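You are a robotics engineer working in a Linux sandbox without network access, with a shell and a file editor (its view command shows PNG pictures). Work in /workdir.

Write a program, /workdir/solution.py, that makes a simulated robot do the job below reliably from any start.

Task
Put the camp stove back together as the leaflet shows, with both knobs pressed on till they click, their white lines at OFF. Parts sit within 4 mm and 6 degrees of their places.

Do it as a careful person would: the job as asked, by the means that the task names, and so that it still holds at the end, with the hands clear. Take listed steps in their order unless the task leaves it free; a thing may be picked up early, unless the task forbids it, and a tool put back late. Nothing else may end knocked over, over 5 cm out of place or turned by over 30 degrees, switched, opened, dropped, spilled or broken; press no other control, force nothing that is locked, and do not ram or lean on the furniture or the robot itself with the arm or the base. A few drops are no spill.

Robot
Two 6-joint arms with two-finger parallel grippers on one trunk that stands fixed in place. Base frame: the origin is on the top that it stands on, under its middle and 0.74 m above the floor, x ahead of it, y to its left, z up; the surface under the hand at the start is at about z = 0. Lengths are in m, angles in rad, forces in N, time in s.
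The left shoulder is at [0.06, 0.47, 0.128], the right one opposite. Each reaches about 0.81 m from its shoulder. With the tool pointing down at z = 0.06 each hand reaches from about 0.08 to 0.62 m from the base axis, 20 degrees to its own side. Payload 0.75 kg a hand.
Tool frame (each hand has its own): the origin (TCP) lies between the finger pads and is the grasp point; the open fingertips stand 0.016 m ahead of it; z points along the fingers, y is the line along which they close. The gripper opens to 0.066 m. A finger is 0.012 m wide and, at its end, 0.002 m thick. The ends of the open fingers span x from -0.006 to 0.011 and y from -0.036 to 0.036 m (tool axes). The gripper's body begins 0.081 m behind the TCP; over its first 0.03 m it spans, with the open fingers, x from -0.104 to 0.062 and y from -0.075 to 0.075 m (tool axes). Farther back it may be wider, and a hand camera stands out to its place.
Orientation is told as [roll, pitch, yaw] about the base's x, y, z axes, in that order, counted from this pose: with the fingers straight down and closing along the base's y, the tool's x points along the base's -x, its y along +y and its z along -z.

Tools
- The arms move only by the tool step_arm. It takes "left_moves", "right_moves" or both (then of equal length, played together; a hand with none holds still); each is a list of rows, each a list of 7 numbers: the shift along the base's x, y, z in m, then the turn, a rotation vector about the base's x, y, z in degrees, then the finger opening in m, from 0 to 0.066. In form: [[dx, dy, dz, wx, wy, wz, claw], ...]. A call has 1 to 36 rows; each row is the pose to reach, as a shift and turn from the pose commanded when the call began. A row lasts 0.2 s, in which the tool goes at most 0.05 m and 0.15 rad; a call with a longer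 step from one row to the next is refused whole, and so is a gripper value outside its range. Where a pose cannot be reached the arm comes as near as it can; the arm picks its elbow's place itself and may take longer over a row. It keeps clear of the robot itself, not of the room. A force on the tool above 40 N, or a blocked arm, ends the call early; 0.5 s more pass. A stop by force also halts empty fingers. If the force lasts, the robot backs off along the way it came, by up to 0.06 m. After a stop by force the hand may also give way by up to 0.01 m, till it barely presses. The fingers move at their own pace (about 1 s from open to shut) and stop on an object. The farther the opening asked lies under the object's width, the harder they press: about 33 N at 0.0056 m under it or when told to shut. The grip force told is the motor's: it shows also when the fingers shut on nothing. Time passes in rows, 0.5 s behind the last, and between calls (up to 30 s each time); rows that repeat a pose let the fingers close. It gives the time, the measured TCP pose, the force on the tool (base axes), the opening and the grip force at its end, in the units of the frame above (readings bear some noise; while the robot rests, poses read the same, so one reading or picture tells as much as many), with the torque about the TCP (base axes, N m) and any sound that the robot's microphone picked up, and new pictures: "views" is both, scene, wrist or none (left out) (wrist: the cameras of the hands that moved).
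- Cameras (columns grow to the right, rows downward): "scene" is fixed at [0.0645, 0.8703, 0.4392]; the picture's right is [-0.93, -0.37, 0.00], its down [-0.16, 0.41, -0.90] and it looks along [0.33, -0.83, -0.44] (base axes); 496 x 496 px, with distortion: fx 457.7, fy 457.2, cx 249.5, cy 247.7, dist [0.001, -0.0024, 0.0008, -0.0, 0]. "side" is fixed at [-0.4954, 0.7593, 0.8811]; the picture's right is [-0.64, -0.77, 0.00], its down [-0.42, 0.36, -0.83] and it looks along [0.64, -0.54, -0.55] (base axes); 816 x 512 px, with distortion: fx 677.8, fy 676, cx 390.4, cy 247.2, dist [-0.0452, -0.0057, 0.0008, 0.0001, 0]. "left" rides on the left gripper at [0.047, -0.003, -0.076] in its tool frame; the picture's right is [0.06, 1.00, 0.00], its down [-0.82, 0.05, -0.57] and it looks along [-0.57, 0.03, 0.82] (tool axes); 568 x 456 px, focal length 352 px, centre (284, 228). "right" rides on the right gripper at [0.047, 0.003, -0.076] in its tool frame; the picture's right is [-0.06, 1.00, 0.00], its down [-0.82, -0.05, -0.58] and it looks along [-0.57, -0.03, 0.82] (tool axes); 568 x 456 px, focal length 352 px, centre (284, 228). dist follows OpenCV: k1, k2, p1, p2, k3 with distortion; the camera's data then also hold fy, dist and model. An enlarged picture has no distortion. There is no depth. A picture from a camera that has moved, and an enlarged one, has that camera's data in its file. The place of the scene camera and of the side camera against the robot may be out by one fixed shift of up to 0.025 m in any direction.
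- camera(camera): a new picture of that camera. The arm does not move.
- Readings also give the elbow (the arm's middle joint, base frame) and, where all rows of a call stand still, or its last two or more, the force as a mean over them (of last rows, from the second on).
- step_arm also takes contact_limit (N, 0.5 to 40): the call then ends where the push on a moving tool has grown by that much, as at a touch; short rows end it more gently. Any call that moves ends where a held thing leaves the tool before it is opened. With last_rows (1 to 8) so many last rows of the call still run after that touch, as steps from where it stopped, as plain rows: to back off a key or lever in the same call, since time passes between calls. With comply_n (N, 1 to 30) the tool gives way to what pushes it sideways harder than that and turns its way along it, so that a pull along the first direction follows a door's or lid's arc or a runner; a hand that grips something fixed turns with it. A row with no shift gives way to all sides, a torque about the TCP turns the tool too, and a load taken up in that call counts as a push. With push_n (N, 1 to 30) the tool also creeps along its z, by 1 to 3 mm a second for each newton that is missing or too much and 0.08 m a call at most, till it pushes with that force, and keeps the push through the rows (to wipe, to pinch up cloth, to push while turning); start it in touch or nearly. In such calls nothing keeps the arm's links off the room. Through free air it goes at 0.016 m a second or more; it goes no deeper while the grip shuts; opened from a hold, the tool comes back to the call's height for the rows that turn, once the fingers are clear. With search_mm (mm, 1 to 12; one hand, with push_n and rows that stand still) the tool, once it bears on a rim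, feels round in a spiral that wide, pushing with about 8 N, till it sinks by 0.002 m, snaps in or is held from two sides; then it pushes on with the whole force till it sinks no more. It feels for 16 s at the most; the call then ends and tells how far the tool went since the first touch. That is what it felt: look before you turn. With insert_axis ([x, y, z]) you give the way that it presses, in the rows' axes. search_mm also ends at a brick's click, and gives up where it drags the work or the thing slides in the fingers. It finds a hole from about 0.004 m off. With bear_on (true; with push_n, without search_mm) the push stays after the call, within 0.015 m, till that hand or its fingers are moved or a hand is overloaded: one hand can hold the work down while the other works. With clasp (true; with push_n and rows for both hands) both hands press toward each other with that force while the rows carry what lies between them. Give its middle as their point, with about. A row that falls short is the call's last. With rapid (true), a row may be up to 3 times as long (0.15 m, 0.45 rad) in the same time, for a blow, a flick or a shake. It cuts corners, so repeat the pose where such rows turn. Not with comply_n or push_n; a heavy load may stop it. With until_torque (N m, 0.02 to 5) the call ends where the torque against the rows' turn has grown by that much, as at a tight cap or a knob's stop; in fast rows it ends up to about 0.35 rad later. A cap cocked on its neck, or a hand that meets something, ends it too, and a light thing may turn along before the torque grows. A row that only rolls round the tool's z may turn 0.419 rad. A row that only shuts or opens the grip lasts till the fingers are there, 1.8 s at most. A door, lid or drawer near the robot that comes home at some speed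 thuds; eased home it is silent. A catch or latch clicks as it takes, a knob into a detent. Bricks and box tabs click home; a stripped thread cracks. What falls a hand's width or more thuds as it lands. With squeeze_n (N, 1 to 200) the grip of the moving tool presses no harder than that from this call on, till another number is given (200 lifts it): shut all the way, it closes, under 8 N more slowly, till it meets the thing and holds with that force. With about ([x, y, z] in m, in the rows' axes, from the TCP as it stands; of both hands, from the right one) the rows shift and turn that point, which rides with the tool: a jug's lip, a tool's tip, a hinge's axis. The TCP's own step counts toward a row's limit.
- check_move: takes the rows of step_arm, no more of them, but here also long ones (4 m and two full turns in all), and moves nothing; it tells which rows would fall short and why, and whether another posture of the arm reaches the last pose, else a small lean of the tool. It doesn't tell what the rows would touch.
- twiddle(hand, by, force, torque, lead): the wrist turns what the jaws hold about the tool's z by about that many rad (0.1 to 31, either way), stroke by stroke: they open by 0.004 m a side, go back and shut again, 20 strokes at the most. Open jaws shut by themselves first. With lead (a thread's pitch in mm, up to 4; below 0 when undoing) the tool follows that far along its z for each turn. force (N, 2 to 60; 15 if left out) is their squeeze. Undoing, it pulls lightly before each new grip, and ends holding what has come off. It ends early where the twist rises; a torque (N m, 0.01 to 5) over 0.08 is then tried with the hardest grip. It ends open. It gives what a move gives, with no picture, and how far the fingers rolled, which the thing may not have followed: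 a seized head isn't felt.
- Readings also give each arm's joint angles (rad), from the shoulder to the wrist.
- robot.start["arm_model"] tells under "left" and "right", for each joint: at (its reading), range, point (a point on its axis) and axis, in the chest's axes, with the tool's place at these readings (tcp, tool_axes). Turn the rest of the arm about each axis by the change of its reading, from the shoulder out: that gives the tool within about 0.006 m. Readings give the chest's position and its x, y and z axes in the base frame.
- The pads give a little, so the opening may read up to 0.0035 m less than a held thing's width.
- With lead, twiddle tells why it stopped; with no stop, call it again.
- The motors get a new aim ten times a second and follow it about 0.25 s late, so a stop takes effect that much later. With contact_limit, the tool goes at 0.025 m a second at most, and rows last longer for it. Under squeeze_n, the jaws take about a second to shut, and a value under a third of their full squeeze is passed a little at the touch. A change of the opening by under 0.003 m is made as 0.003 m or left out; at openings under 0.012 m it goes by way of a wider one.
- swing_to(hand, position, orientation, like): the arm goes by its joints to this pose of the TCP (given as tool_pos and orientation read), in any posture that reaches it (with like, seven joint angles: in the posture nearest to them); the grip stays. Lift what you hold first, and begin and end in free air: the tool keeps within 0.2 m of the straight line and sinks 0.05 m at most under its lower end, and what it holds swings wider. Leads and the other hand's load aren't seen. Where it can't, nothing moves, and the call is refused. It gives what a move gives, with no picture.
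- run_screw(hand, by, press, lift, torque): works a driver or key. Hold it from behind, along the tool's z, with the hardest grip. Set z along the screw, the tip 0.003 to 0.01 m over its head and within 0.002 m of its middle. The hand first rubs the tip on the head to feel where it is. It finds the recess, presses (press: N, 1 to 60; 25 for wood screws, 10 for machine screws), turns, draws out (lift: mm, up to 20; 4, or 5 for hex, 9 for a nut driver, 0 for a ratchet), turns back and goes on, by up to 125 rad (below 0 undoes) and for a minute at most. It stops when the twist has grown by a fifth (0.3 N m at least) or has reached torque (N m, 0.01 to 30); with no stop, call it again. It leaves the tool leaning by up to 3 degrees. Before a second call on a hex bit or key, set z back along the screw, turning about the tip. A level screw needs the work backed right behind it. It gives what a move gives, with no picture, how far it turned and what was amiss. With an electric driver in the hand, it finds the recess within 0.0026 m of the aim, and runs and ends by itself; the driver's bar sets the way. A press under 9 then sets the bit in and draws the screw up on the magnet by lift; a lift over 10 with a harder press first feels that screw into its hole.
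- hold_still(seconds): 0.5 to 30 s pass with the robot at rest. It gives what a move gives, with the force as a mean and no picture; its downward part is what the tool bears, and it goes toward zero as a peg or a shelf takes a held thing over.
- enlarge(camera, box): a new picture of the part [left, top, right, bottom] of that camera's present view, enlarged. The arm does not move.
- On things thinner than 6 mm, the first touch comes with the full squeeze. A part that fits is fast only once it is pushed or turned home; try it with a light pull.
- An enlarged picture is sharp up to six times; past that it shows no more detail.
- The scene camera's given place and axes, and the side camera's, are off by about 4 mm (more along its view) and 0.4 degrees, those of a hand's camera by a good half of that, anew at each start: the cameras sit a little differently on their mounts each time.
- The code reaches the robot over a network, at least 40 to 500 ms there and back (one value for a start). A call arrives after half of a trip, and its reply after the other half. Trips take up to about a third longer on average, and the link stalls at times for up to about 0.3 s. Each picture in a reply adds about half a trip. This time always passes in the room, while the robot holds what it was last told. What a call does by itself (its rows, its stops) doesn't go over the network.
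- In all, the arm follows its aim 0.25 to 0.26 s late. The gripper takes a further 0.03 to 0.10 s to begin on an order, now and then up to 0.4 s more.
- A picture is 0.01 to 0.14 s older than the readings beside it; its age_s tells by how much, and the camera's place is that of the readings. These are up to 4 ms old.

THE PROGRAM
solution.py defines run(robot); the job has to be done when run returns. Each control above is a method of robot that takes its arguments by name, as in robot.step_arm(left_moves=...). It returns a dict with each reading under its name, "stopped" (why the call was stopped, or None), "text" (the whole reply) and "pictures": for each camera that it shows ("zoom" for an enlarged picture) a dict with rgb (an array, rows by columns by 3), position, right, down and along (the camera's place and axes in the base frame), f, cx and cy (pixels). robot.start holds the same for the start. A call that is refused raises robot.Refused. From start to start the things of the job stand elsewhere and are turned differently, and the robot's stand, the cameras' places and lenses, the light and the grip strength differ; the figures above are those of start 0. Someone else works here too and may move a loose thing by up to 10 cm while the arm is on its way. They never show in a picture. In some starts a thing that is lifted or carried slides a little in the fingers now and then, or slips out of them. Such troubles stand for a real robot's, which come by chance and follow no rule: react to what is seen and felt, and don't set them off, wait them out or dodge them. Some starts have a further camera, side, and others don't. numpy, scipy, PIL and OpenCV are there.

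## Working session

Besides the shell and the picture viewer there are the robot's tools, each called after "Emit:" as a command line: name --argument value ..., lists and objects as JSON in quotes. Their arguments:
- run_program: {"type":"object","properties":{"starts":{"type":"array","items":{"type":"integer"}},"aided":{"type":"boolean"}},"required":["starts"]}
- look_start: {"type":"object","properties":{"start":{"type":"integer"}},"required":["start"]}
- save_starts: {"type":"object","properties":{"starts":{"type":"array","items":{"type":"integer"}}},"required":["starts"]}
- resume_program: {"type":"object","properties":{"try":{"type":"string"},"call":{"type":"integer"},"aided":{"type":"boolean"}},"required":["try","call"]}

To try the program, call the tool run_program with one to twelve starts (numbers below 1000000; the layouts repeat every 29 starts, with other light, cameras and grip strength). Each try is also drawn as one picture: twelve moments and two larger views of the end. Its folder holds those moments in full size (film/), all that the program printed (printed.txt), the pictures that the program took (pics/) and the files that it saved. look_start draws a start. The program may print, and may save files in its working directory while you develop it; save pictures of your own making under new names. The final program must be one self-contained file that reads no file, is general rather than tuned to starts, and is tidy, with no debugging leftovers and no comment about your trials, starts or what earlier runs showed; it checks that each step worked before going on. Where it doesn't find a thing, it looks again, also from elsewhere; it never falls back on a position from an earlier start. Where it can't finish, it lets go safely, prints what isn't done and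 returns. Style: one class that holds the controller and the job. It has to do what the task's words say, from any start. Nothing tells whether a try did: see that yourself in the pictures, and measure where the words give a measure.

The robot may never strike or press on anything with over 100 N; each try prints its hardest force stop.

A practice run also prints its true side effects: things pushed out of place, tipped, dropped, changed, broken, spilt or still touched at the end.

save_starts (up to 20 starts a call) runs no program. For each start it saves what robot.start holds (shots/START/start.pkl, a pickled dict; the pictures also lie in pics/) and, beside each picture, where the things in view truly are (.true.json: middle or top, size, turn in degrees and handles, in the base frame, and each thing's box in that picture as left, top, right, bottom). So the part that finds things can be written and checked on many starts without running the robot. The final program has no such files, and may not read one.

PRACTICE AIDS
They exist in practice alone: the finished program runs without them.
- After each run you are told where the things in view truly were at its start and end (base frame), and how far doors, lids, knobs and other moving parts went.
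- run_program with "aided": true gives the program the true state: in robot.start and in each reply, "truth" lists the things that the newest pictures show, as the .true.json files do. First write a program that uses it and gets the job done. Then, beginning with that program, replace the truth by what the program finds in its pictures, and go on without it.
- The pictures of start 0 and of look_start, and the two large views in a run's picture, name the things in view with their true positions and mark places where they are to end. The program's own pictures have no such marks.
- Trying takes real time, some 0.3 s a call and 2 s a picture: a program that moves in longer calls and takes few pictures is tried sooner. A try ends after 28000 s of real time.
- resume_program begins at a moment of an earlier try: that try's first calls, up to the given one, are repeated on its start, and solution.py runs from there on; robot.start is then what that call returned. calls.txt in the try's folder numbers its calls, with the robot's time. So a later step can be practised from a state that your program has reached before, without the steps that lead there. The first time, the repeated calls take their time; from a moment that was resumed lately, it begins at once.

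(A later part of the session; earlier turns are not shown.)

View /tmp/a.png

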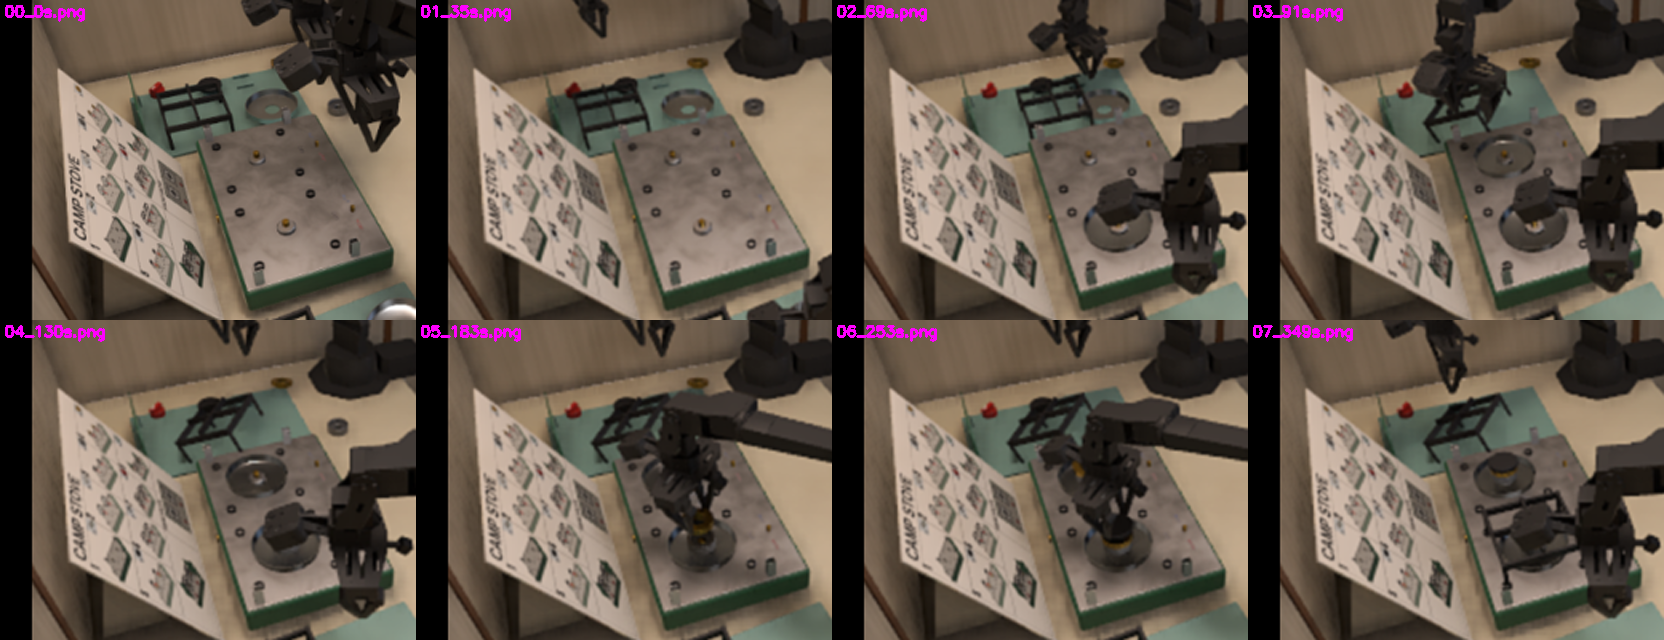

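```bash
cd /workdir && wc -l src/*.py && cat dev/build.sh && cat src/p1.py
```

```text
  282 src/p1.py
  189 src/p2.py
  181 src/p3.py
  739 src/p4.py
 1391 total
#!/bin/bash
cd /workdir
if [ "$1" = final ]; then cat src/p?.py > solution.py; else cat src/p?.py dev/dbg.py $1 > solution.py; fi
python -m py_compile solution.py && wc -l solution.py
"""Puts a two-burner camp stove back together, step by step as its leaflet shows.

Each arm serves the burner on its own side. Things are located by fitting their edges in the hand
cameras' pictures, and the same pictures of the stove calibrate each arm's joints as the job goes on.
"""
from contextlib import suppress
from types import SimpleNamespace as Rec

import cv2
import numpy as np
from numpy.linalg import inv, norm
from scipy.optimize import least_squares
from scipy.spatial import ConvexHull
from scipy.spatial.transform import Rotation

MM, DEG = 0.001, np.pi / 180


# ---------------------------------------------------------------- poses

def pose(rot=None, pos=(0, 0, 0)):
    T = np.eye(4)
    if rot is not None:
        T[:3, :3] = rot
    T[:3, 3] = pos
    return T


def turn(vector):
    return cv2.Rodrigues(np.asarray(vector, float))[0]


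def turn_vector(rot):
    return Rotation.from_matrix(rot).as_rotvec()


def shift(x=0.0, y=0.0, z=0.0):
    return pose(None, (x, y, z))


def spin(x=0.0, y=0.0, z=0.0):
    return pose(turn((x, y, z)))


def apply(T, points):
    return np.asarray(points) @ T[:3, :3].T + T[:3, 3]


def unit(v):
    return v / np.maximum(norm(v, axis=-1, keepdims=True), 1e-12)


def nudge(T, x):
    """T moved by x: a turn about its own origin and a shift, both in its own axes."""
    return T @ pose(turn(x[:3]), x[3:])


def gap(A, B):
    """The x for which nudge(A, x) is B."""
    D = inv(A) @ B
    return np.r_[turn_vector(D[:3, :3]), D[:3, 3]]


def slopes(T, moved, count):
    """How a pose moved(x) departs from T, in the terms of nudge, with each of count small numbers x."""
    return np.array([gap(T, moved(x)) for x in 1e-5 * np.eye(count)]).T / 1e-5


def tilt(T):
    return np.arccos(np.clip(T[2, 2], -1, 1))


def heading(T):
    return np.arctan2(T[1, 0] - T[0, 1], T[0, 0] + T[1, 1])


DOWN = spin(y=np.pi)


# ---------------------------------------------------------------- solids

def lathe(profile, at=(0, 0), cue=None, inner=True):
    """A solid of revolution about z from its (radius, height) outline in mm.

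    cue tells what sets its outline off from the background; with inner, its other edges show as well."""
    profile, at = np.array(profile, float) * MM, np.array([*at, 0.0]) * MM
    around = np.linspace(0, 2 * np.pi, 20, endpoint=False)
    corners = np.array([(r * np.cos(a), r * np.sin(a), z) for r, z in profile for a in around]) + at
    return Rec(profile=profile, at=at, corners=corners, cue=cue, inner=inner)


def hull(corners, cue=None, inner=True):
    """A convex solid from its corners in mm."""
    h = ConvexHull(np.array(corners, float) * MM)
    creases = [np.intersect1d(h.simplices[i], h.simplices[j]) for i, row in enumerate(h.neighbors) for j in row
               if i < j and h.equations[i, :3] @ h.equations[j, :3] < 0.99]
    return Rec(profile=None, corners=h.points, planes=np.unique(h.equations.round(9), axis=0),
               creases=h.points[np.array(creases)], cue=cue, inner=inner)


def block(xs, ys, zs, cue=None, inner=True):
    return hull([(x, y, z) for x in xs for y in ys for z in zs], cue, inner)


def first_hit(shape, eye, rays):
    """How far along each unit ray from eye a list of solids begins (inf where it is missed)."""
    near = np.full(len(rays), np.inf)
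    rays = np.where(abs(rays) < 1e-9, 1e-9, rays)
    for s in shape:
        if s.profile is None:
            rate = s.planes[:, :3] @ rays.T + 1e-12
            t = -(s.planes[:, :3] @ eye + s.planes[:, 3])[:, None] / rate
            enter, leave = np.where(rate < 0, t, -np.inf).max(0), np.where(rate > 0, t, np.inf).min(0)
            near = np.where((enter < leave) & (enter > 0), np.minimum(near, enter), near)
            continue
        o = eye - s.at
        r, z = s.profile.T[..., None]
        mid = np.array([0, 0, (z.min() + z.max()) / 2]) - o
        k = np.flatnonzero(mid @ mid - (rays @ mid) ** 2 < r.max() ** 2 + np.ptp(z) ** 2 / 4)
        d, dr = rays[k], r[1:] - r[:-1]
        t0, t1 = (z[:-1] - o[2]) / d[:, 2], (z[1:] - z[:-1]) / d[:, 2]
        dd, od = (d[:, :2] ** 2).sum(1), d[:, :2] @ o[:2]
        qa = dd * t1 ** 2 - dr ** 2
        qb = t1 * (od + t0 * dd) - r[:-1] * dr
        qc = o[:2] @ o[:2] + 2 * t0 * od + t0 ** 2 * dd - r[:-1] ** 2
        with np.errstate(invalid='ignore', divide='ignore'):
            root = np.sqrt(qb ** 2 - qa * qc)
            for u in ((-qb - root) / qa, (-qb + root) / qa):
                t = t0 + u * t1
                near[k] = np.minimum(near[k], np.where((u >= 0) & (u <= 1) & (t > 0), t, np.inf).min(0))
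    return near


def segment(a, b, step):
    """Points and tangents along a straight edge."""
    n = max(1, int(norm(b - a) / step))
    return np.c_[a + (np.arange(n)[:, None] + 0.5) / n * (b - a), np.tile(unit(b - a), (n, 1))]


def sharp_edges(s, step):
    """Points and tangents along the sharp edges of a solid."""
    known = vars(s).setdefault('edges', {})
    if step not in known:
        if s.profile is None:
            known[step] = np.vstack([segment(a, b, step) for a, b in s.creases])
        else:
            known[step] = np.array([(*(s.at + (r * np.cos(a), r * np.sin(a), z)), -np.sin(a), np.cos(a), 0)
                                    for r, z in np.unique(s.profile[s.profile[:, 0] > 0], axis=0)
                                    for a in np.arange(0, 2 * np.pi, min(step / r, 0.4))])
    return known[step]


def flanks(s, eye, step):
    """Points and tangents along the lines where a round solid curves out of sight from eye."""
    lines = []
    if s.profile is not None:
        o = eye - s.at
        for (r0, z0), (r1, z1) in zip(s.profile[:-1], s.profile[1:]):
            if abs(z1 - z0) < 2 * MM:
                continue
            c = (r0 + (r1 - r0) * (o[2] - z0) / (z1 - z0)) / max(norm(o[:2]), 1e-9)
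            for a in np.arctan2(o[1], o[0]) + np.arccos(c) * np.array([-1, 1]) if abs(c) < 1 else ():
                way = np.array([np.cos(a), np.sin(a), 0])
                lines.append(segment(s.at + r0 * way + (0, 0, z0), s.at + r1 * way + (0, 0, z1), step))
    return lines


def visible_edges(pic, shape, T, step):
    """The edge points that show in a picture of a shape whose pose in the camera's frame is T."""
    eye = inv(T)[:3, 3]
    lines = [(i, line) for i, s in enumerate(shape) if s.cue for line in [sharp_edges(s, step), *flanks(s, eye, step)]]
    edges = np.vstack([line for _, line in lines])
    owner = np.concatenate([np.full(len(line), i) for i, line in lines])
    free = unhidden(pic, apply(T, edges[:, :3]))
    P, tangent, owner = edges[free, :3], edges[free, 3:], owner[free]
    across = unit(np.cross(P - eye, tangent))
    beside = np.vstack([P + 0.05 * MM * across, P - 0.05 * MM * across]) - eye
    a, b = first_hit(shape, eye, unit(beside)).reshape(2, -1) - norm(P - eye, axis=1)
    outline = np.maximum(a, b) > 1.5 * MM
    k = (abs(np.minimum(a, b)) < 1.2 * MM) & (outline | np.array([s.inner for s in shape])[owner])
    across *= np.where(a > b, 1, -1)[:, None]
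    return Rec(P=P[k], tangent=tangent[k], across=across[k], outline=outline[k], owner=owner[k])


# ---------------------------------------------------------------- fitting shapes to pictures

def project(pic, points):
    """Pixels of points given in the camera's frame."""
    return points[..., :2] / np.maximum(points[..., 2:], 1e-3) * pic.f + pic.centre


def on_level(pic, cam, pixels, height):
    """Where the lines of sight through pixels meet a level plane."""
    rays = np.c_[(pixels - pic.centre) / pic.f, np.ones(len(pixels))] @ cam[:3, :3].T
    return cam[:3, 3] + rays * (height - cam[2, 3]) / np.minimum(rays[:, 2:], -0.05)


def unhidden(pic, points):
    """Which of the points, given in the camera's frame, fall on a usable part of the picture."""
    u, v = np.clip(project(pic, points), 0, np.array(pic.hidden.shape[::-1]) - 1).round().astype(int).T
    return (pic.hidden[v, u] == 0) & (points[:, 2] > 0.02)


def covered(pic, things, margin=3):
    """The picture with the outlines of things, each a shape and its camera-frame pose, marked as hidden."""
    mask = np.zeros_like(pic.hidden)
    for shape, T in things:
        for s in shape:
            points = apply(T, s.corners)
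            points = points[points[:, 2] > 5 * MM]
            if len(points) > 2:
                cv2.fillConvexPoly(mask, cv2.convexHull(project(pic, points).round().astype(np.int32)), 1)
    return Rec(**{**vars(pic), 'hidden': pic.hidden | cv2.dilate(mask, np.ones((2 * margin + 1,) * 2))})


CUES = {'dark': (-1 / 3, -1 / 3, -1 / 3), 'brass': (0.6, 0.6, -1.2), 'red': (1, -0.5, -0.5),
        'green': (-1.4, 0.6, 0), 'white': (0, 0.5, 0.5)}


def match_edges(pic, shape, T, reach, step):
    """For each visible edge point of a shape, the best edge in the picture within reach pixels, with a weight."""
    e = visible_edges(pic, shape, T, step)
    if not len(e.P):
        return None
    uv = project(pic, apply(T, e.P))
    along = unit(project(pic, apply(T, e.P + 1e-4 * e.tangent)) - uv)
    e.normal = np.c_[along[:, 1], -along[:, 0]]
    e.normal *= np.sign(((project(pic, apply(T, e.P + 1e-4 * e.across)) - uv) * e.normal).sum(1))[:, None]
    s = np.arange(-reach - 1.5, reach + 1.6, 0.5)
    grid = uv[:, None] + s[:, None] * e.normal[:, None]
    strip = sum(cv2.remap(pic.smooth, (grid + k * along[:, None]).astype(np.float32), None, cv2.INTER_LINEAR,
                          borderMode=cv2.BORDER_REPLICATE) for k in (-1, 0, 1)) / 3
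    fall = strip[:, :-4] - strip[:, 4:]
    strength = np.sqrt(np.einsum('ijk,ijk->ij', fall, fall) / 3)
    cues = np.array([solid.cue or '' for solid in shape])[e.owner]
    for cue in CUES.keys() & set(cues):
        k = e.outline & (cues == cue)
        strength[k] = fall[k] @ np.array(CUES[cue], np.float32)
    strength /= strip.mean((1, 2))[:, None] + 15
    a, b, c, s = strength[:, :-2], strength[:, 1:-1], strength[:, 2:], s[3:-3]
    merit = np.where((b >= a) & (b > c) & (b > 0), np.sqrt(abs(b)) * np.exp(-0.5 * (s / reach) ** 2), 0)
    best = np.arange(len(b)), merit.argmax(1)
    a, b, c, found = a[best], b[best], c[best], merit[best] > 0
    e.weight = np.clip((b - 0.02) / 0.12, 0, 1) * found
    e.target = uv + (found * (s[best[1]] + 0.25 * (a - c) / np.minimum(a - 2 * b + c, -1e-6)))[:, None] * e.normal
    return e


def fit_shape(views, shape, T, doubt, reaches=(10, 6, 3, 2), expected=None, step=1.5 * MM):
    """Refines the pose T of a shape on the edges in views, a list of (picture, camera pose).

    doubt is the covariance of the expected pose (T, if none is given), in the terms of nudge. The result tells
    which share of the shape's outline (support) and how many edge points in all (count) were found again."""
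    expected, trust = T if expected is None else expected, inv(doubt)
    fit = Rec(T=T, doubt=doubt, support=0.0, count=0.0, total=0, edges=[])
    for reach in reaches:
        found = [(pic, inv(cam), match_edges(pic, shape, inv(cam) @ fit.T, reach, step)) for pic, cam in views]
        fit.edges = [entry for entry in found if entry[2]]
        if not fit.edges:
            return fit
        for scale in (reach / 2, reach / 3, max(reach / 5, 0.5)):
            H, g = trust, -trust @ gap(expected, fit.T)
            for pic, world, e in fit.edges:
                C = world @ fit.T
                Q = apply(C, e.P)
                e.error = ((e.target - project(pic, Q)) * e.normal).sum(1)
                pull = np.c_[e.normal, -(e.normal * Q[:, :2]).sum(1) / Q[:, 2]] * (pic.f / Q[:, 2:]) @ C[:3, :3]
                J = np.c_[np.cross(e.P, pull), pull]
                w = e.weight / (1 + (e.error / scale) ** 2) ** 2
                H, g = H + J.T @ (J * w[:, None]), g + J.T @ (w * e.error)
            fit.T = nudge(fit.T, np.linalg.solve(H, g))
    good = np.concatenate([e.weight * (abs(e.error) < 1.0) for _, _, e in fit.edges])
    outline = np.concatenate([e.outline for _, _, e in fit.edges])
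    fit.doubt, fit.count, fit.total = inv(H), good.sum(), len(good)
    fit.support = good[outline].sum() / max(outline.sum(), 1)
    return fit


def spread(turns, shifts):
    """A covariance for nudge from standard deviations in degrees and mm."""
    return np.diag(np.r_[np.ones(3) * turns * DEG, np.ones(3) * shifts * MM] ** 2)
```

```bash
cd /workdir && cat src/p2.py
```

```text
# ---------------------------------------------------------------- the stove, its parts and the hand (sizes in mm)

PLATE_HEIGHT, BOARD_HEIGHT = 60 * MM, 8 * MM
BURNER, SPINDLE, SLOT, LEG = (25, 98), (-98, 98), (16.7, 194), 66
SIDES = (1, -1)
CORNERS = [(i, j) for i in SIDES for j in SIDES]

SOCKETS = [lathe([(5.2, 0), (5.2, 4), (6.8, 5.7), (8.4, 5.7), (8.4, 0)],
                 (BURNER[0] + i * LEG, s * BURNER[1] + j * LEG), 'dark', False) for s in SIDES for i, j in CORNERS]
JETS = [lathe([(0, 22), (4.8, 22), (6, 19), (6, 10)], (BURNER[0], s * BURNER[1]), 'brass', False) for s in SIDES]
SPINDLES = [lathe([(0, 12), (3.2, 12), (4, 10.5), (4, 0)], (SPINDLE[0], s * SPINDLE[1]), 'brass', False) for s in SIDES]
BOSSES = [lathe([(6, 10), (14.5, 10), (16, 6), (16, 0)], (BURNER[0], s * BURNER[1]), 'any', False) for s in SIDES]
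POSTS = [block((SLOT[0] + i * 74, SLOT[0] + i * 88.4), (j * SLOT[1] - 5.2, j * SLOT[1] + 5.2), (0, 35), 'any', False)
         for i, j in CORNERS]
STOVE = SOCKETS + JETS + SPINDLES + BOSSES + POSTS

DRIP_RING = [lathe([(17, 0), (17, 1.9), (55.4, 4.6), (58.3, 18), (60, 18), (56.6, 3), (17, 0)], cue='any')]
BASE = [lathe([(6.7, 0), (6.7, 10.1), (8, 12.6), (18.7, 12.6), (18.7, 18), (19.7, 19), (24, 19), (24, 0), (6.7, 0)],
              cue='any')]
FLAME_RING = [lathe([(13.9, 0), (13.7, 16), (14.7, 17), (26.4, 17), (27, 16.2), (27, 6.2), (17, 6), (17, 0), (13.9, 0)],
                    cue='brass')]
DISC = [lathe([(0, 15), (26.5, 15), (28.5, 12.65), (28.5, 6.15), (12, 6), (12, 0), (0, 0)], cue='dark')]
SUPPORT = ([lathe([(0, 58), (3.75, 58), (3.75, 3), (2, 0), (0, 0)], (i * LEG, j * LEG), 'dark', False) for i, j in CORNERS]
           + [block((-LEG, LEG), (y - 2.9, y + 2.9), z, 'dark', False)
              for y, z in ((-LEG, (45.5, 58)), (LEG, (45.5, 58)), (0, (55.4, 68)))]
           + [block((x - 2.9, x + 2.9), (-LEG, LEG), z, 'dark', False)
              for x, z in ((-LEG, (45.5, 58)), (LEG, (45.5, 58)), (0, (55.4, 68)))])
KNOB = [lathe([(0, 13), (17.9, 13), (17.9, 0), (0, 0)], cue='red'),
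        hull([(i * x, j * y, z) for i, j in CORNERS for x, y, z in ((16.7, 5.6, 12), (16.7, 5.6, 22), (14.7, 3.6, 25))],
             'red', False),
        block((1.75, 16), (-1.75, 1.75), (24.8, 25.2), 'any')]
SHIELD = [hull([(i * (73 + 12 * np.cos(a)), j * 1.5, 47.5 + k * (35.5 + 12 * np.sin(a)))
                for i, j in CORNERS for k in SIDES for a in np.linspace(0, np.pi / 2, 5)], 'green', False)]

PAD = np.array([3, 0, 13]) * MM  # where the fingertips bear on what they hold
BLADE = [(8, 0, 16), (-1.7, 0, 16), (8, 2.5, 16), (-1.7, 2.5, 16),
         (21.6, 6.7, -50), (-25.7, 6.7, -50), (24.6, 20.7, -50), (-25.7, 20.7, -50)]


def fingers(opening):
    """The two blades and their two roots in the tool's frame."""
    half = opening / MM / 2
    return ([hull([(x, s * (half + y), z) for x, y, z in BLADE], 'dark', False) for s in SIDES]
            + [block((-25.7, 26), (s * (half + 4.5), s * (half + 42)), (-68, -45)) for s in SIDES])


def hand(opening):
    """The fingers, the gripper's body, its bracket, its camera and the wrist."""
    return fingers(opening) + [block((-30, 30), (-75, 75), (-111, -60)), block((-104, -30), (-25, 25), (-160, -95)),
                               block((30, 62), (-22, 22), (-90, -66)), block((-30, 30), (-30, 30), (-220, -111))]


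# What stands round the work, in the stove's frame: the walls, the stove's body and the leaflet.
WALLS = [block((380, 900), (-900, 900), (-100, 900)), block((-900, 900), (-900, -605), (-100, 900))]
FIXTURES = WALLS + [block((-130, 130), (-210, 210), (-60, 0)),
                    hull([(x, s * 228, z) for s in SIDES for x, z in ((145, -60), (295, 210), (360, 210), (360, -60))])]
FOOT = [hull([(r * np.cos(a), r * np.sin(a), z) for a in np.arange(12) * np.pi / 6 for z in (-20, top)])
        for r, top in ((118, 75), (95, 130), (75, 200))]


def cloud(shape):
    return np.vstack([np.vstack([s.corners, sharp_edges(s, 8 * MM)[:, :3]]) if s.profile is None else s.corners for s in shape])


def distance(shape, points):
    """About how far the nearest of the points lies outside a shape of convex solids (below 0: inside)."""
    return min((s.planes[:, :3] @ points.T + s.planes[:, 3:]).max(0).min() for s in shape) if len(points) else np.inf


# ---------------------------------------------------------------- kinematics

JOINTS = [0, 1, 3, 4, 5, 6]
WAIST_LIMIT = 1.37  # beyond this the arm meets the trunk


def chain(arm, q):
    """The tool's pose at the joint angles q, with each joint's axis and a point on it."""
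    rot, pos, axes, points = np.eye(3), np.zeros(3), [], []
    for axis, point, angle in zip(arm.axes, arm.points, q - arm.zero):
        axes.append(rot @ axis)
        points.append(rot @ point + pos)
        rot = rot @ turn(axis * angle)
        pos = points[-1] - rot @ point
    return pose(rot, pos) @ arm.home, np.array(axes), np.array(points)


def joints_for(arm, T, q):
    """The joint angles next to q at which the tool reads as T; None if there are none."""
    for _ in range(30):
        now, axes, points = chain(arm, q)
        error = np.r_[T[:3, 3] - now[:3, 3], cv2.Rodrigues(T[:3, :3] @ now[:3, :3].T)[0].ravel()]
        if abs(error).max() < 2e-5:
            return q
        J = np.c_[np.cross(axes, now[:3, 3] - points), axes].T
        move = np.linalg.solve(J.T @ J + 1e-5 * np.eye(6), J.T @ error)
        q = q + move * min(1, 0.6 / abs(move).max())
    return None


# What is estimated for each arm: 6 joint offsets, sag of shoulder and elbow, tilt and height of the stand,
# turn and shift of the hand, and the stove's x, y and heading.
STATE_DOUBT = np.r_[np.array([1.2, 1.2, 1.2, 3, 3, 3]) * DEG, 0.02, 0.02, 0.1 * DEG, 0.1 * DEG, 4 * MM,
                    [0.3 * DEG] * 3, [0.7 * MM] * 3, 0.1, 0.1, 5 * DEG]
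STATE_DRIFT = np.r_[[0.01 * DEG] * 6, [0] * 5, [0.02 * DEG] * 3, [0.05 * MM] * 3, 0.05 * MM, 0.05 * MM, 0.01 * DEG]
HAND, PLACE = slice(11, 17), slice(17, 20)


def joint_errors(arm, q, x):
    T, _, points = chain(arm, q)
    return x[:6] + np.r_[0, x[6:8] * (norm(T[:2, 3] - points[1:3, :2], axis=1) - 0.35), 0, 0, 0]


def stand(x):
    return pose(turn((x[8], x[9], 0)), (0, 0, x[10]))


def true_tool(arm, q, state=None):
    """Where the tool really is when the joints read q."""
    x = arm.state if state is None else state
    return nudge(stand(x) @ chain(arm, q + joint_errors(arm, q, x))[0], x[HAND])


def stretch(arm, T):
    """How far the wrist is from the shoulder with the tool at T."""
    return norm(T[:3, 3] - arm.hand_length * T[:3, 2] - arm.points[1])


def elbow_corner(arm, T):
    """The far corner of the upper arm with the tool at T."""
    reach = T[:3, 3] - arm.hand_length * T[:3, 2] - arm.points[1]
    angle = np.arctan2(reach[2], norm(reach[:2])) + np.arccos(min(norm(reach) / arm.length, 1)) + 11.3 * DEG
    return arm.points[1] + 0.3 * np.r_[np.cos(angle) * unit(reach[:2]), np.sin(angle)]


def aim(arm, T, q=None):
    """The joint readings that really put the tool at T, elbow up; None if the arm can't get there."""
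    if stretch(arm, T) > arm.length - 2 * MM:
        return None
    if q is None:
        wrist = T[:2, 3] - arm.hand_length * T[:2, 2] - arm.points[0, :2]
        swing = np.angle((wrist @ (1, 1j)) / ((arm.points[4, :2] - arm.points[0, :2]) @ (1, 1j)))
        q = np.array([arm.zero[0] + swing * arm.axes[0, 2], 0, 1.4, 0, 1.6, 0])
        q[5] = heading(inv(chain(arm, q)[0]) @ T) * np.sign(arm.axes[5] @ arm.home[:3, 2])
    q = joints_for(arm, inv(stand(arm.state)) @ T @ inv(nudge(np.eye(4), arm.state[HAND])), q)
    if q is None:
        return None
    q = q - joint_errors(arm, q, arm.state)
    return q if ((q > arm.limits[0] + 0.06) & (q < arm.limits[1] - 0.06)).all() else None


def stove_pose(state):
    x, y, angle = state[PLACE]
    return shift(x, y, PLATE_HEIGHT) @ spin(z=angle)


def dark_spots(pic):
    """Pixels of the small dark things in a picture."""
    grey = pic.smooth.max(2)
    around = cv2.morphologyEx(grey, cv2.MORPH_CLOSE, np.ones((35, 35)))
    _, _, boxes, _ = cv2.connectedComponentsWithStats(((grey < 0.6 * around) & (pic.hidden == 0)).astype(np.uint8))
    return np.array([(x + w / 2, y + h / 2) for x, y, w, h, area in boxes[1:]
                     if 40 < area < 2000 and 0.5 < w / h < 2 and area > 0.35 * w * h]).reshape(-1, 2)


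def stove_guesses(pic, cam):
    """Camera-frame poses of the stove at which its sockets fall on dark spots of the picture, the best first."""
    pixels = dark_spots(pic)
    sockets = np.array([s.at + (0, 0, 4 * MM) for s in SOCKETS])
    spots, marks = on_level(pic, cam, pixels, PLATE_HEIGHT)[:, :2] @ (1, 1j), sockets[:, :2] @ (1, 1j)
    matches = {}
    for a, b in zip(*np.triu_indices(len(spots), 1)):
        for i, j in zip(*np.nonzero(1 - np.eye(len(marks)))):
            scale = (spots[b] - spots[a]) / (marks[j] - marks[i])
            if abs(scale - 1) < 0.25:
                miss = abs((spots[a] + scale * (marks - marks[i]))[:, None] - spots)
                pairs = tuple((k, miss[k].argmin()) for k in np.flatnonzero(miss.min(1) < 12 * MM))
                if len(pairs) > 2:
                    origin = spots[a] - scale * marks[i]
                    matches[pairs] = shift(origin.real, origin.imag, PLATE_HEIGHT) @ spin(z=np.angle(scale))
    guesses = []
    for pairs in sorted(matches, key=len, reverse=True)[:8]:
        k, m = np.array(pairs).T
        start = inv(cam) @ matches[pairs]
        errors = lambda x: np.r_[(project(pic, apply(nudge(start, x), sockets[k])) - pixels[m]).ravel(),
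                                 x[:3] / (4 * DEG), x[3:] / (20 * MM)]
        guesses.append(nudge(start, least_squares(errors, np.zeros(6), loss='soft_l1', x_scale=0.01).x))
    return guesses
```

```bash
cd /workdir && cat src/p3.py
```

```text
# ---------------------------------------------------------------- searching pictures for the parts

GRID, CELLS, RIM = 2 * MM, 340, 56


def circle(radius, height, weight, count=24):
    """Probes (x, y, z, weight) round a circle; a weight of None asks for an edge that runs along it."""
    return [(radius * np.cos(a), radius * np.sin(a), height, (weight or np.exp(-2j * a)) / count)
            for a in np.linspace(0, 2 * np.pi, count, endpoint=False)]


def even(points, weight):
    return [(*p, weight / len(points)) for p in points]


def trait(name, rgb):
    """How much each pixel of a view from above has a colour; for 'edge', its edge as a vector of twice the angle."""
    r, g, b = np.moveaxis(rgb, 2, 0) + 8
    if name == 'edge':
        dx, dy = (cv2.Sobel(np.log(rgb + 8), cv2.CV_32F, *axis) / 8 for axis in ((1, 0), (0, 1)))
        dx, dy = (dx ** 2 - dy ** 2).mean(2), 2 * (dx * dy).mean(2)
        size = np.hypot(dx, dy) + 0.025 ** 2
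        return cv2.GaussianBlur(dx / size, (0, 0), 0.6) + 1j * cv2.GaussianBlur(dy / size, (0, 0), 0.6)
    if name == 'dark':
        return np.clip(2.2 - 2.6 * g / cv2.morphologyEx(g, cv2.MORPH_CLOSE, np.ones((41, 41))), 0, 1)
    if name == 'red':
        return np.clip(r / np.maximum(g, b) - 1.6, 0, 1)
    if name == 'yellow':
        return np.clip(2.5 * (np.minimum(r, g) / b - 1.2), 0, 1)
    return np.clip(3 * (g / r - 1.38), 0, 1)


def view_from_above(views, name, corner, height):
    """A trait of the pictures, laid out on a level grid; each place is taken from the nearest pictures of it."""
    size = CELLS + 2 * RIM
    cells = np.array([[GRID, 0, corner[0]], [0, GRID, corner[1]], [0, 0, height], [0, 0, 1]])
    v, u = np.mgrid[:size, :size].astype(np.float32)
    total, weights = 0, 1e-9
    for pic, cam in views:
        H = np.array([[pic.f, 0, pic.centre[0]], [0, pic.f, pic.centre[1]], [0, 0, 1]]) @ inv(cam)[:3] @ cells
        image, seen = (cv2.warpPerspective(source, H, (size, size), flags=cv2.WARP_INVERSE_MAP | cv2.INTER_LINEAR)
                       for source in (pic.smooth, 1 - pic.hidden))
        x, y, z = ((cam[:3, 3] - cells[:3, 2]) / GRID).astype(np.float32)
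        weight = cv2.erode(seen, np.ones((3, 3))) * (H[2, 0] * u + H[2, 1] * v + H[2, 2] > 0.03)
        weight = weight * (z ** 2 / ((u - x) ** 2 + (v - y) ** 2 + z ** 2)) ** 6
        total, weights = total + weight * trait(name, image), weights + weight
    return total / weights


def part_guesses(views, part, middle, level, allowed):
    """Upright poses near middle at which a part on that level would look most like what the pictures show."""
    corner = middle - (CELLS / 2 + RIM) * GRID
    places = corner + GRID * (np.mgrid[:CELLS, :CELLS][::-1].transpose(1, 2, 0) + RIM)
    guesses = []
    for name, probes in part.traits.items():
        layers = {z: view_from_above(views, name, corner, level + z * MM) for z in {probe[2] for probe in probes}}
        scores = np.zeros((len(part.headings), CELLS, CELLS), np.float32)
        for score, angle in zip(scores, part.headings):
            for x, y, z, weight in probes:
                at = (x + 1j * y) * np.exp(1j * angle) * MM / GRID
                u, v = round(at.real) + RIM, round(at.imag) + RIM
                score += (weight * layers[z][v:v + CELLS, u:u + CELLS]).real
        best = scores.max(0) * allowed(places)
        for _ in range(3):
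            v, u = np.unravel_index(best.argmax(), best.shape)
            if best[v, u] > 0.15:
                guesses.append(shift(*places[v, u], level) @ spin(z=part.headings[scores[:, v, u].argmax()]))
            best[norm(places - places[v, u], axis=2) < 0.03] = 0
    return guesses


def colours(views, T, points):
    """The colours that the pictures show at points (mm) of a thing at T."""
    found = [np.zeros((0, 3))]
    for pic, cam in views:
        Q = apply(inv(cam) @ T, np.array(points)[:, :3].real * MM)
        u, v = project(pic, Q[unhidden(pic, Q)]).round().astype(int).T
        found.append(pic.smooth[v, u])
    return np.vstack(found)


def coloured(views, part, T):
    """Whether the pictures show a part's own colour, if it has one, where it would be at T."""
    for name in part.traits.keys() & {'red', 'yellow', 'green'}:
        found = colours(views, T, [probe for probe in part.traits[name] if probe[3] > 0])
        return len(found) > 0 and trait(name, found[None]).mean() > 0.3
    return True


def white_line(views, T):
    """The angle about a knob's own axis at which its white line shows."""
    def whiteness(angle):
        r, g, b = colours(views, T @ spin(z=angle), [(x, 0, 25) for x in (5, 8, 11, 14)]).T + 8
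        return (np.minimum(g, b) * (r > 0.9 * g)).sum() / max(len(r), 3)
    return max(np.arange(0, 360, 6) * DEG, key=whiteness)


def grip(point, width, opening, about=0, firm=True):
    """A way to hold a part from above at a point: what the fingers close on there and what they come with (mm).

    The point is mirrored where the hand would else lean over the part's middle. A grip that isn't firm enough to put
    the part in serves to stand it where it can be taken better."""
    def hold(lean):
        x, y, z = np.multiply(point, MM)
        return (shift(x if lean >= 0 else -x, y, z) @ spin(z=about * DEG) @ DOWN @ spin(y=lean)
                @ shift(*-PAD) @ shift(z=-4 * MM * np.sin(abs(lean))))
    return Rec(hold=hold, width=width * MM, opening=opening * MM, firm=firm)


def kind(name, shape, place, seat, entry, grips, turns, traits, headings=(0,), leans=False, hover=0):
    """A kind of part.

    place is where it belongs on the left half of the stove, seat how high, and entry how far above that it first
    meets something (mm). turns is the number of headings at which it looks the same. traits tells how it is
    recognised; with leans it may lie tilted."""
    points = cloud(shape)
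    return Rec(name=name, shape=shape, place=place, seat=seat * MM, entry=entry * MM, hover=max(hover, entry + 30) * MM,
               grips=grips, turns=np.arange(turns) * 2 * np.pi / turns, traits=traits, headings=np.array(headings) * DEG,
               leans=leans, points=points, height=points[:, 2].max(), bulk=[block(*np.c_[points.min(0), points.max(0)] / MM)])


LENGTHS = (-60, -45, -30, -15, 15, 30, 45, 60)
PARTS = [
    kind('drip ring', DRIP_RING, BURNER, seat=0, entry=10, turns=24,
         grips=[grip((0, s * 57.8, 11), 4.5, 22) for s in SIDES],
         traits={'edge': circle(59.5, 18, None, 48) + circle(17, 2, None)}),
    kind('burner base', BASE, BURNER, seat=10, entry=12, turns=24, leans=True,
         grips=[grip((0, 0, 11), 48, 66)],
         traits={'edge': circle(23.6, 19, None) + circle(18.5, 19, None) + circle(7, 13, None, 12)}),
    kind('flame ring', FLAME_RING, BURNER, seat=23, entry=6, turns=24, leans=True,
         grips=[grip((0, 0, 12), 54, 66)],
         traits={'yellow': circle(20, 17, 1) + circle(36, 17, -1), 'edge': circle(26.6, 17, None) + circle(14, 17, None)}),
    kind('burner disc', DISC, BURNER, seat=34, entry=6, turns=24, leans=True,
         grips=[grip((0, 0, 11), 57, 66)],
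         traits={'dark': circle(22, 13, 0.6) + circle(8, 13, 0.4, 8) + circle(36, 13, -1)}),
    kind('pan support', SUPPORT, BURNER, seat=0, entry=6, turns=4, headings=range(-45, 45, 5),
         grips=[grip((15, 0, 60), 5.8, 28)], hover=62,
         traits={'dark': even([p for a in LENGTHS for b, z in ((-LEG, 54), (0, 63), (LEG, 54)) for p in ((a, b, z), (b, a, z))], 1)
                 + even([p for a in (-33, 33) for b in (-80, -52, -14, 14, 52, 80) for p in ((a, b, 54), (b, a, 54))], -1)}),
    kind('knob', KNOB, SPINDLE, seat=0, entry=12, turns=1, leans=True, hover=60,
         grips=[grip((0, 0, 17), 11.2, 28, a) for a in (0, 180)]
         + [grip((0, 0, 8), 35.8, 52, a, firm=False) for a in range(0, 360, 30)],
         traits={'red': circle(13, 13, 0.7, 12) + circle(5, 13, 0.3, 6) + circle(30, 13, -1)}),
    kind('wind shield', SHIELD, SLOT, seat=0, entry=35, turns=2, headings=range(0, 180, 6),
         grips=[grip((0, 0, 77), 3, 28)],
         traits={'green': even([(x, 0, z) for x in (-76, -50, -25, 0, 25, 50, 76) for z in (40, 84)], 1)
                 + even([(x, 0, 106) for x in (-70, -35, 0, 35, 70)] + [(x, 0, z) for x in (-95, 95) for z in (40, 84)], -1)}),
]


def merit(fit):
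    """From 0 to 1, how well a fitted shape explains the pictures."""
    return min(fit.count / (fit.total + 25), fit.support + 0.1)


def fit_part(views, part, T):
    """Fits a part that stands at about T, upright or leaning on something."""
    doubt = spread(10, 6) if part.leans else spread((4, 1.5, 4) if part.shape is SHIELD else (1.5, 1.5, 4), 6)
    starts = [T]
    if part.shape is SHIELD:
        starts += [T @ shift(z=z) @ spin(x=s * 4 * DEG) @ shift(z=-z) for s in SIDES for z in (0, part.height)]
    if part.leans:
        top = T @ shift(z=part.height)
        level = shift(*top[:3, 3]) @ spin(z=heading(T))
        starts += [level @ spin(*angle * np.array([np.cos(a), np.sin(a)])) @ shift(z=-part.height)
                   for angle, a in [(0, 0)] + [(20 * DEG, k * np.pi / 3) for k in range(6)]]
    if part.shape is KNOB:
        starts = [T @ spin(z=white_line(views, T)) for T in starts]
    fits = [fit_shape(views, part.shape, T, doubt, (9, 5, 3), step=2.5 * MM) for T in starts]
    best = max(fits, key=lambda fit: merit(fit) - 0.1 * tilt(fit.T) * part.leans)
    return fit_shape(views, part.shape, best.T, doubt, (3, 2))



def fit_face(view, part, T):
    """Fits a flat part in a view of its face, which tells well only how it lies within its own plane."""
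    fit = fit_shape([view], part.shape, T, spread((0.3, 5, 0.3), (4, 3, 4)), (16, 10, 5, 3, 2), step=1.0 * MM)
    moved = gap(T, fit.T)
    fit.T, fit.support = nudge(T, moved * (0, 1, 0, 1, 0, 1)), fit.support * (abs(moved[4]) < 7 * MM)
    return fit
```

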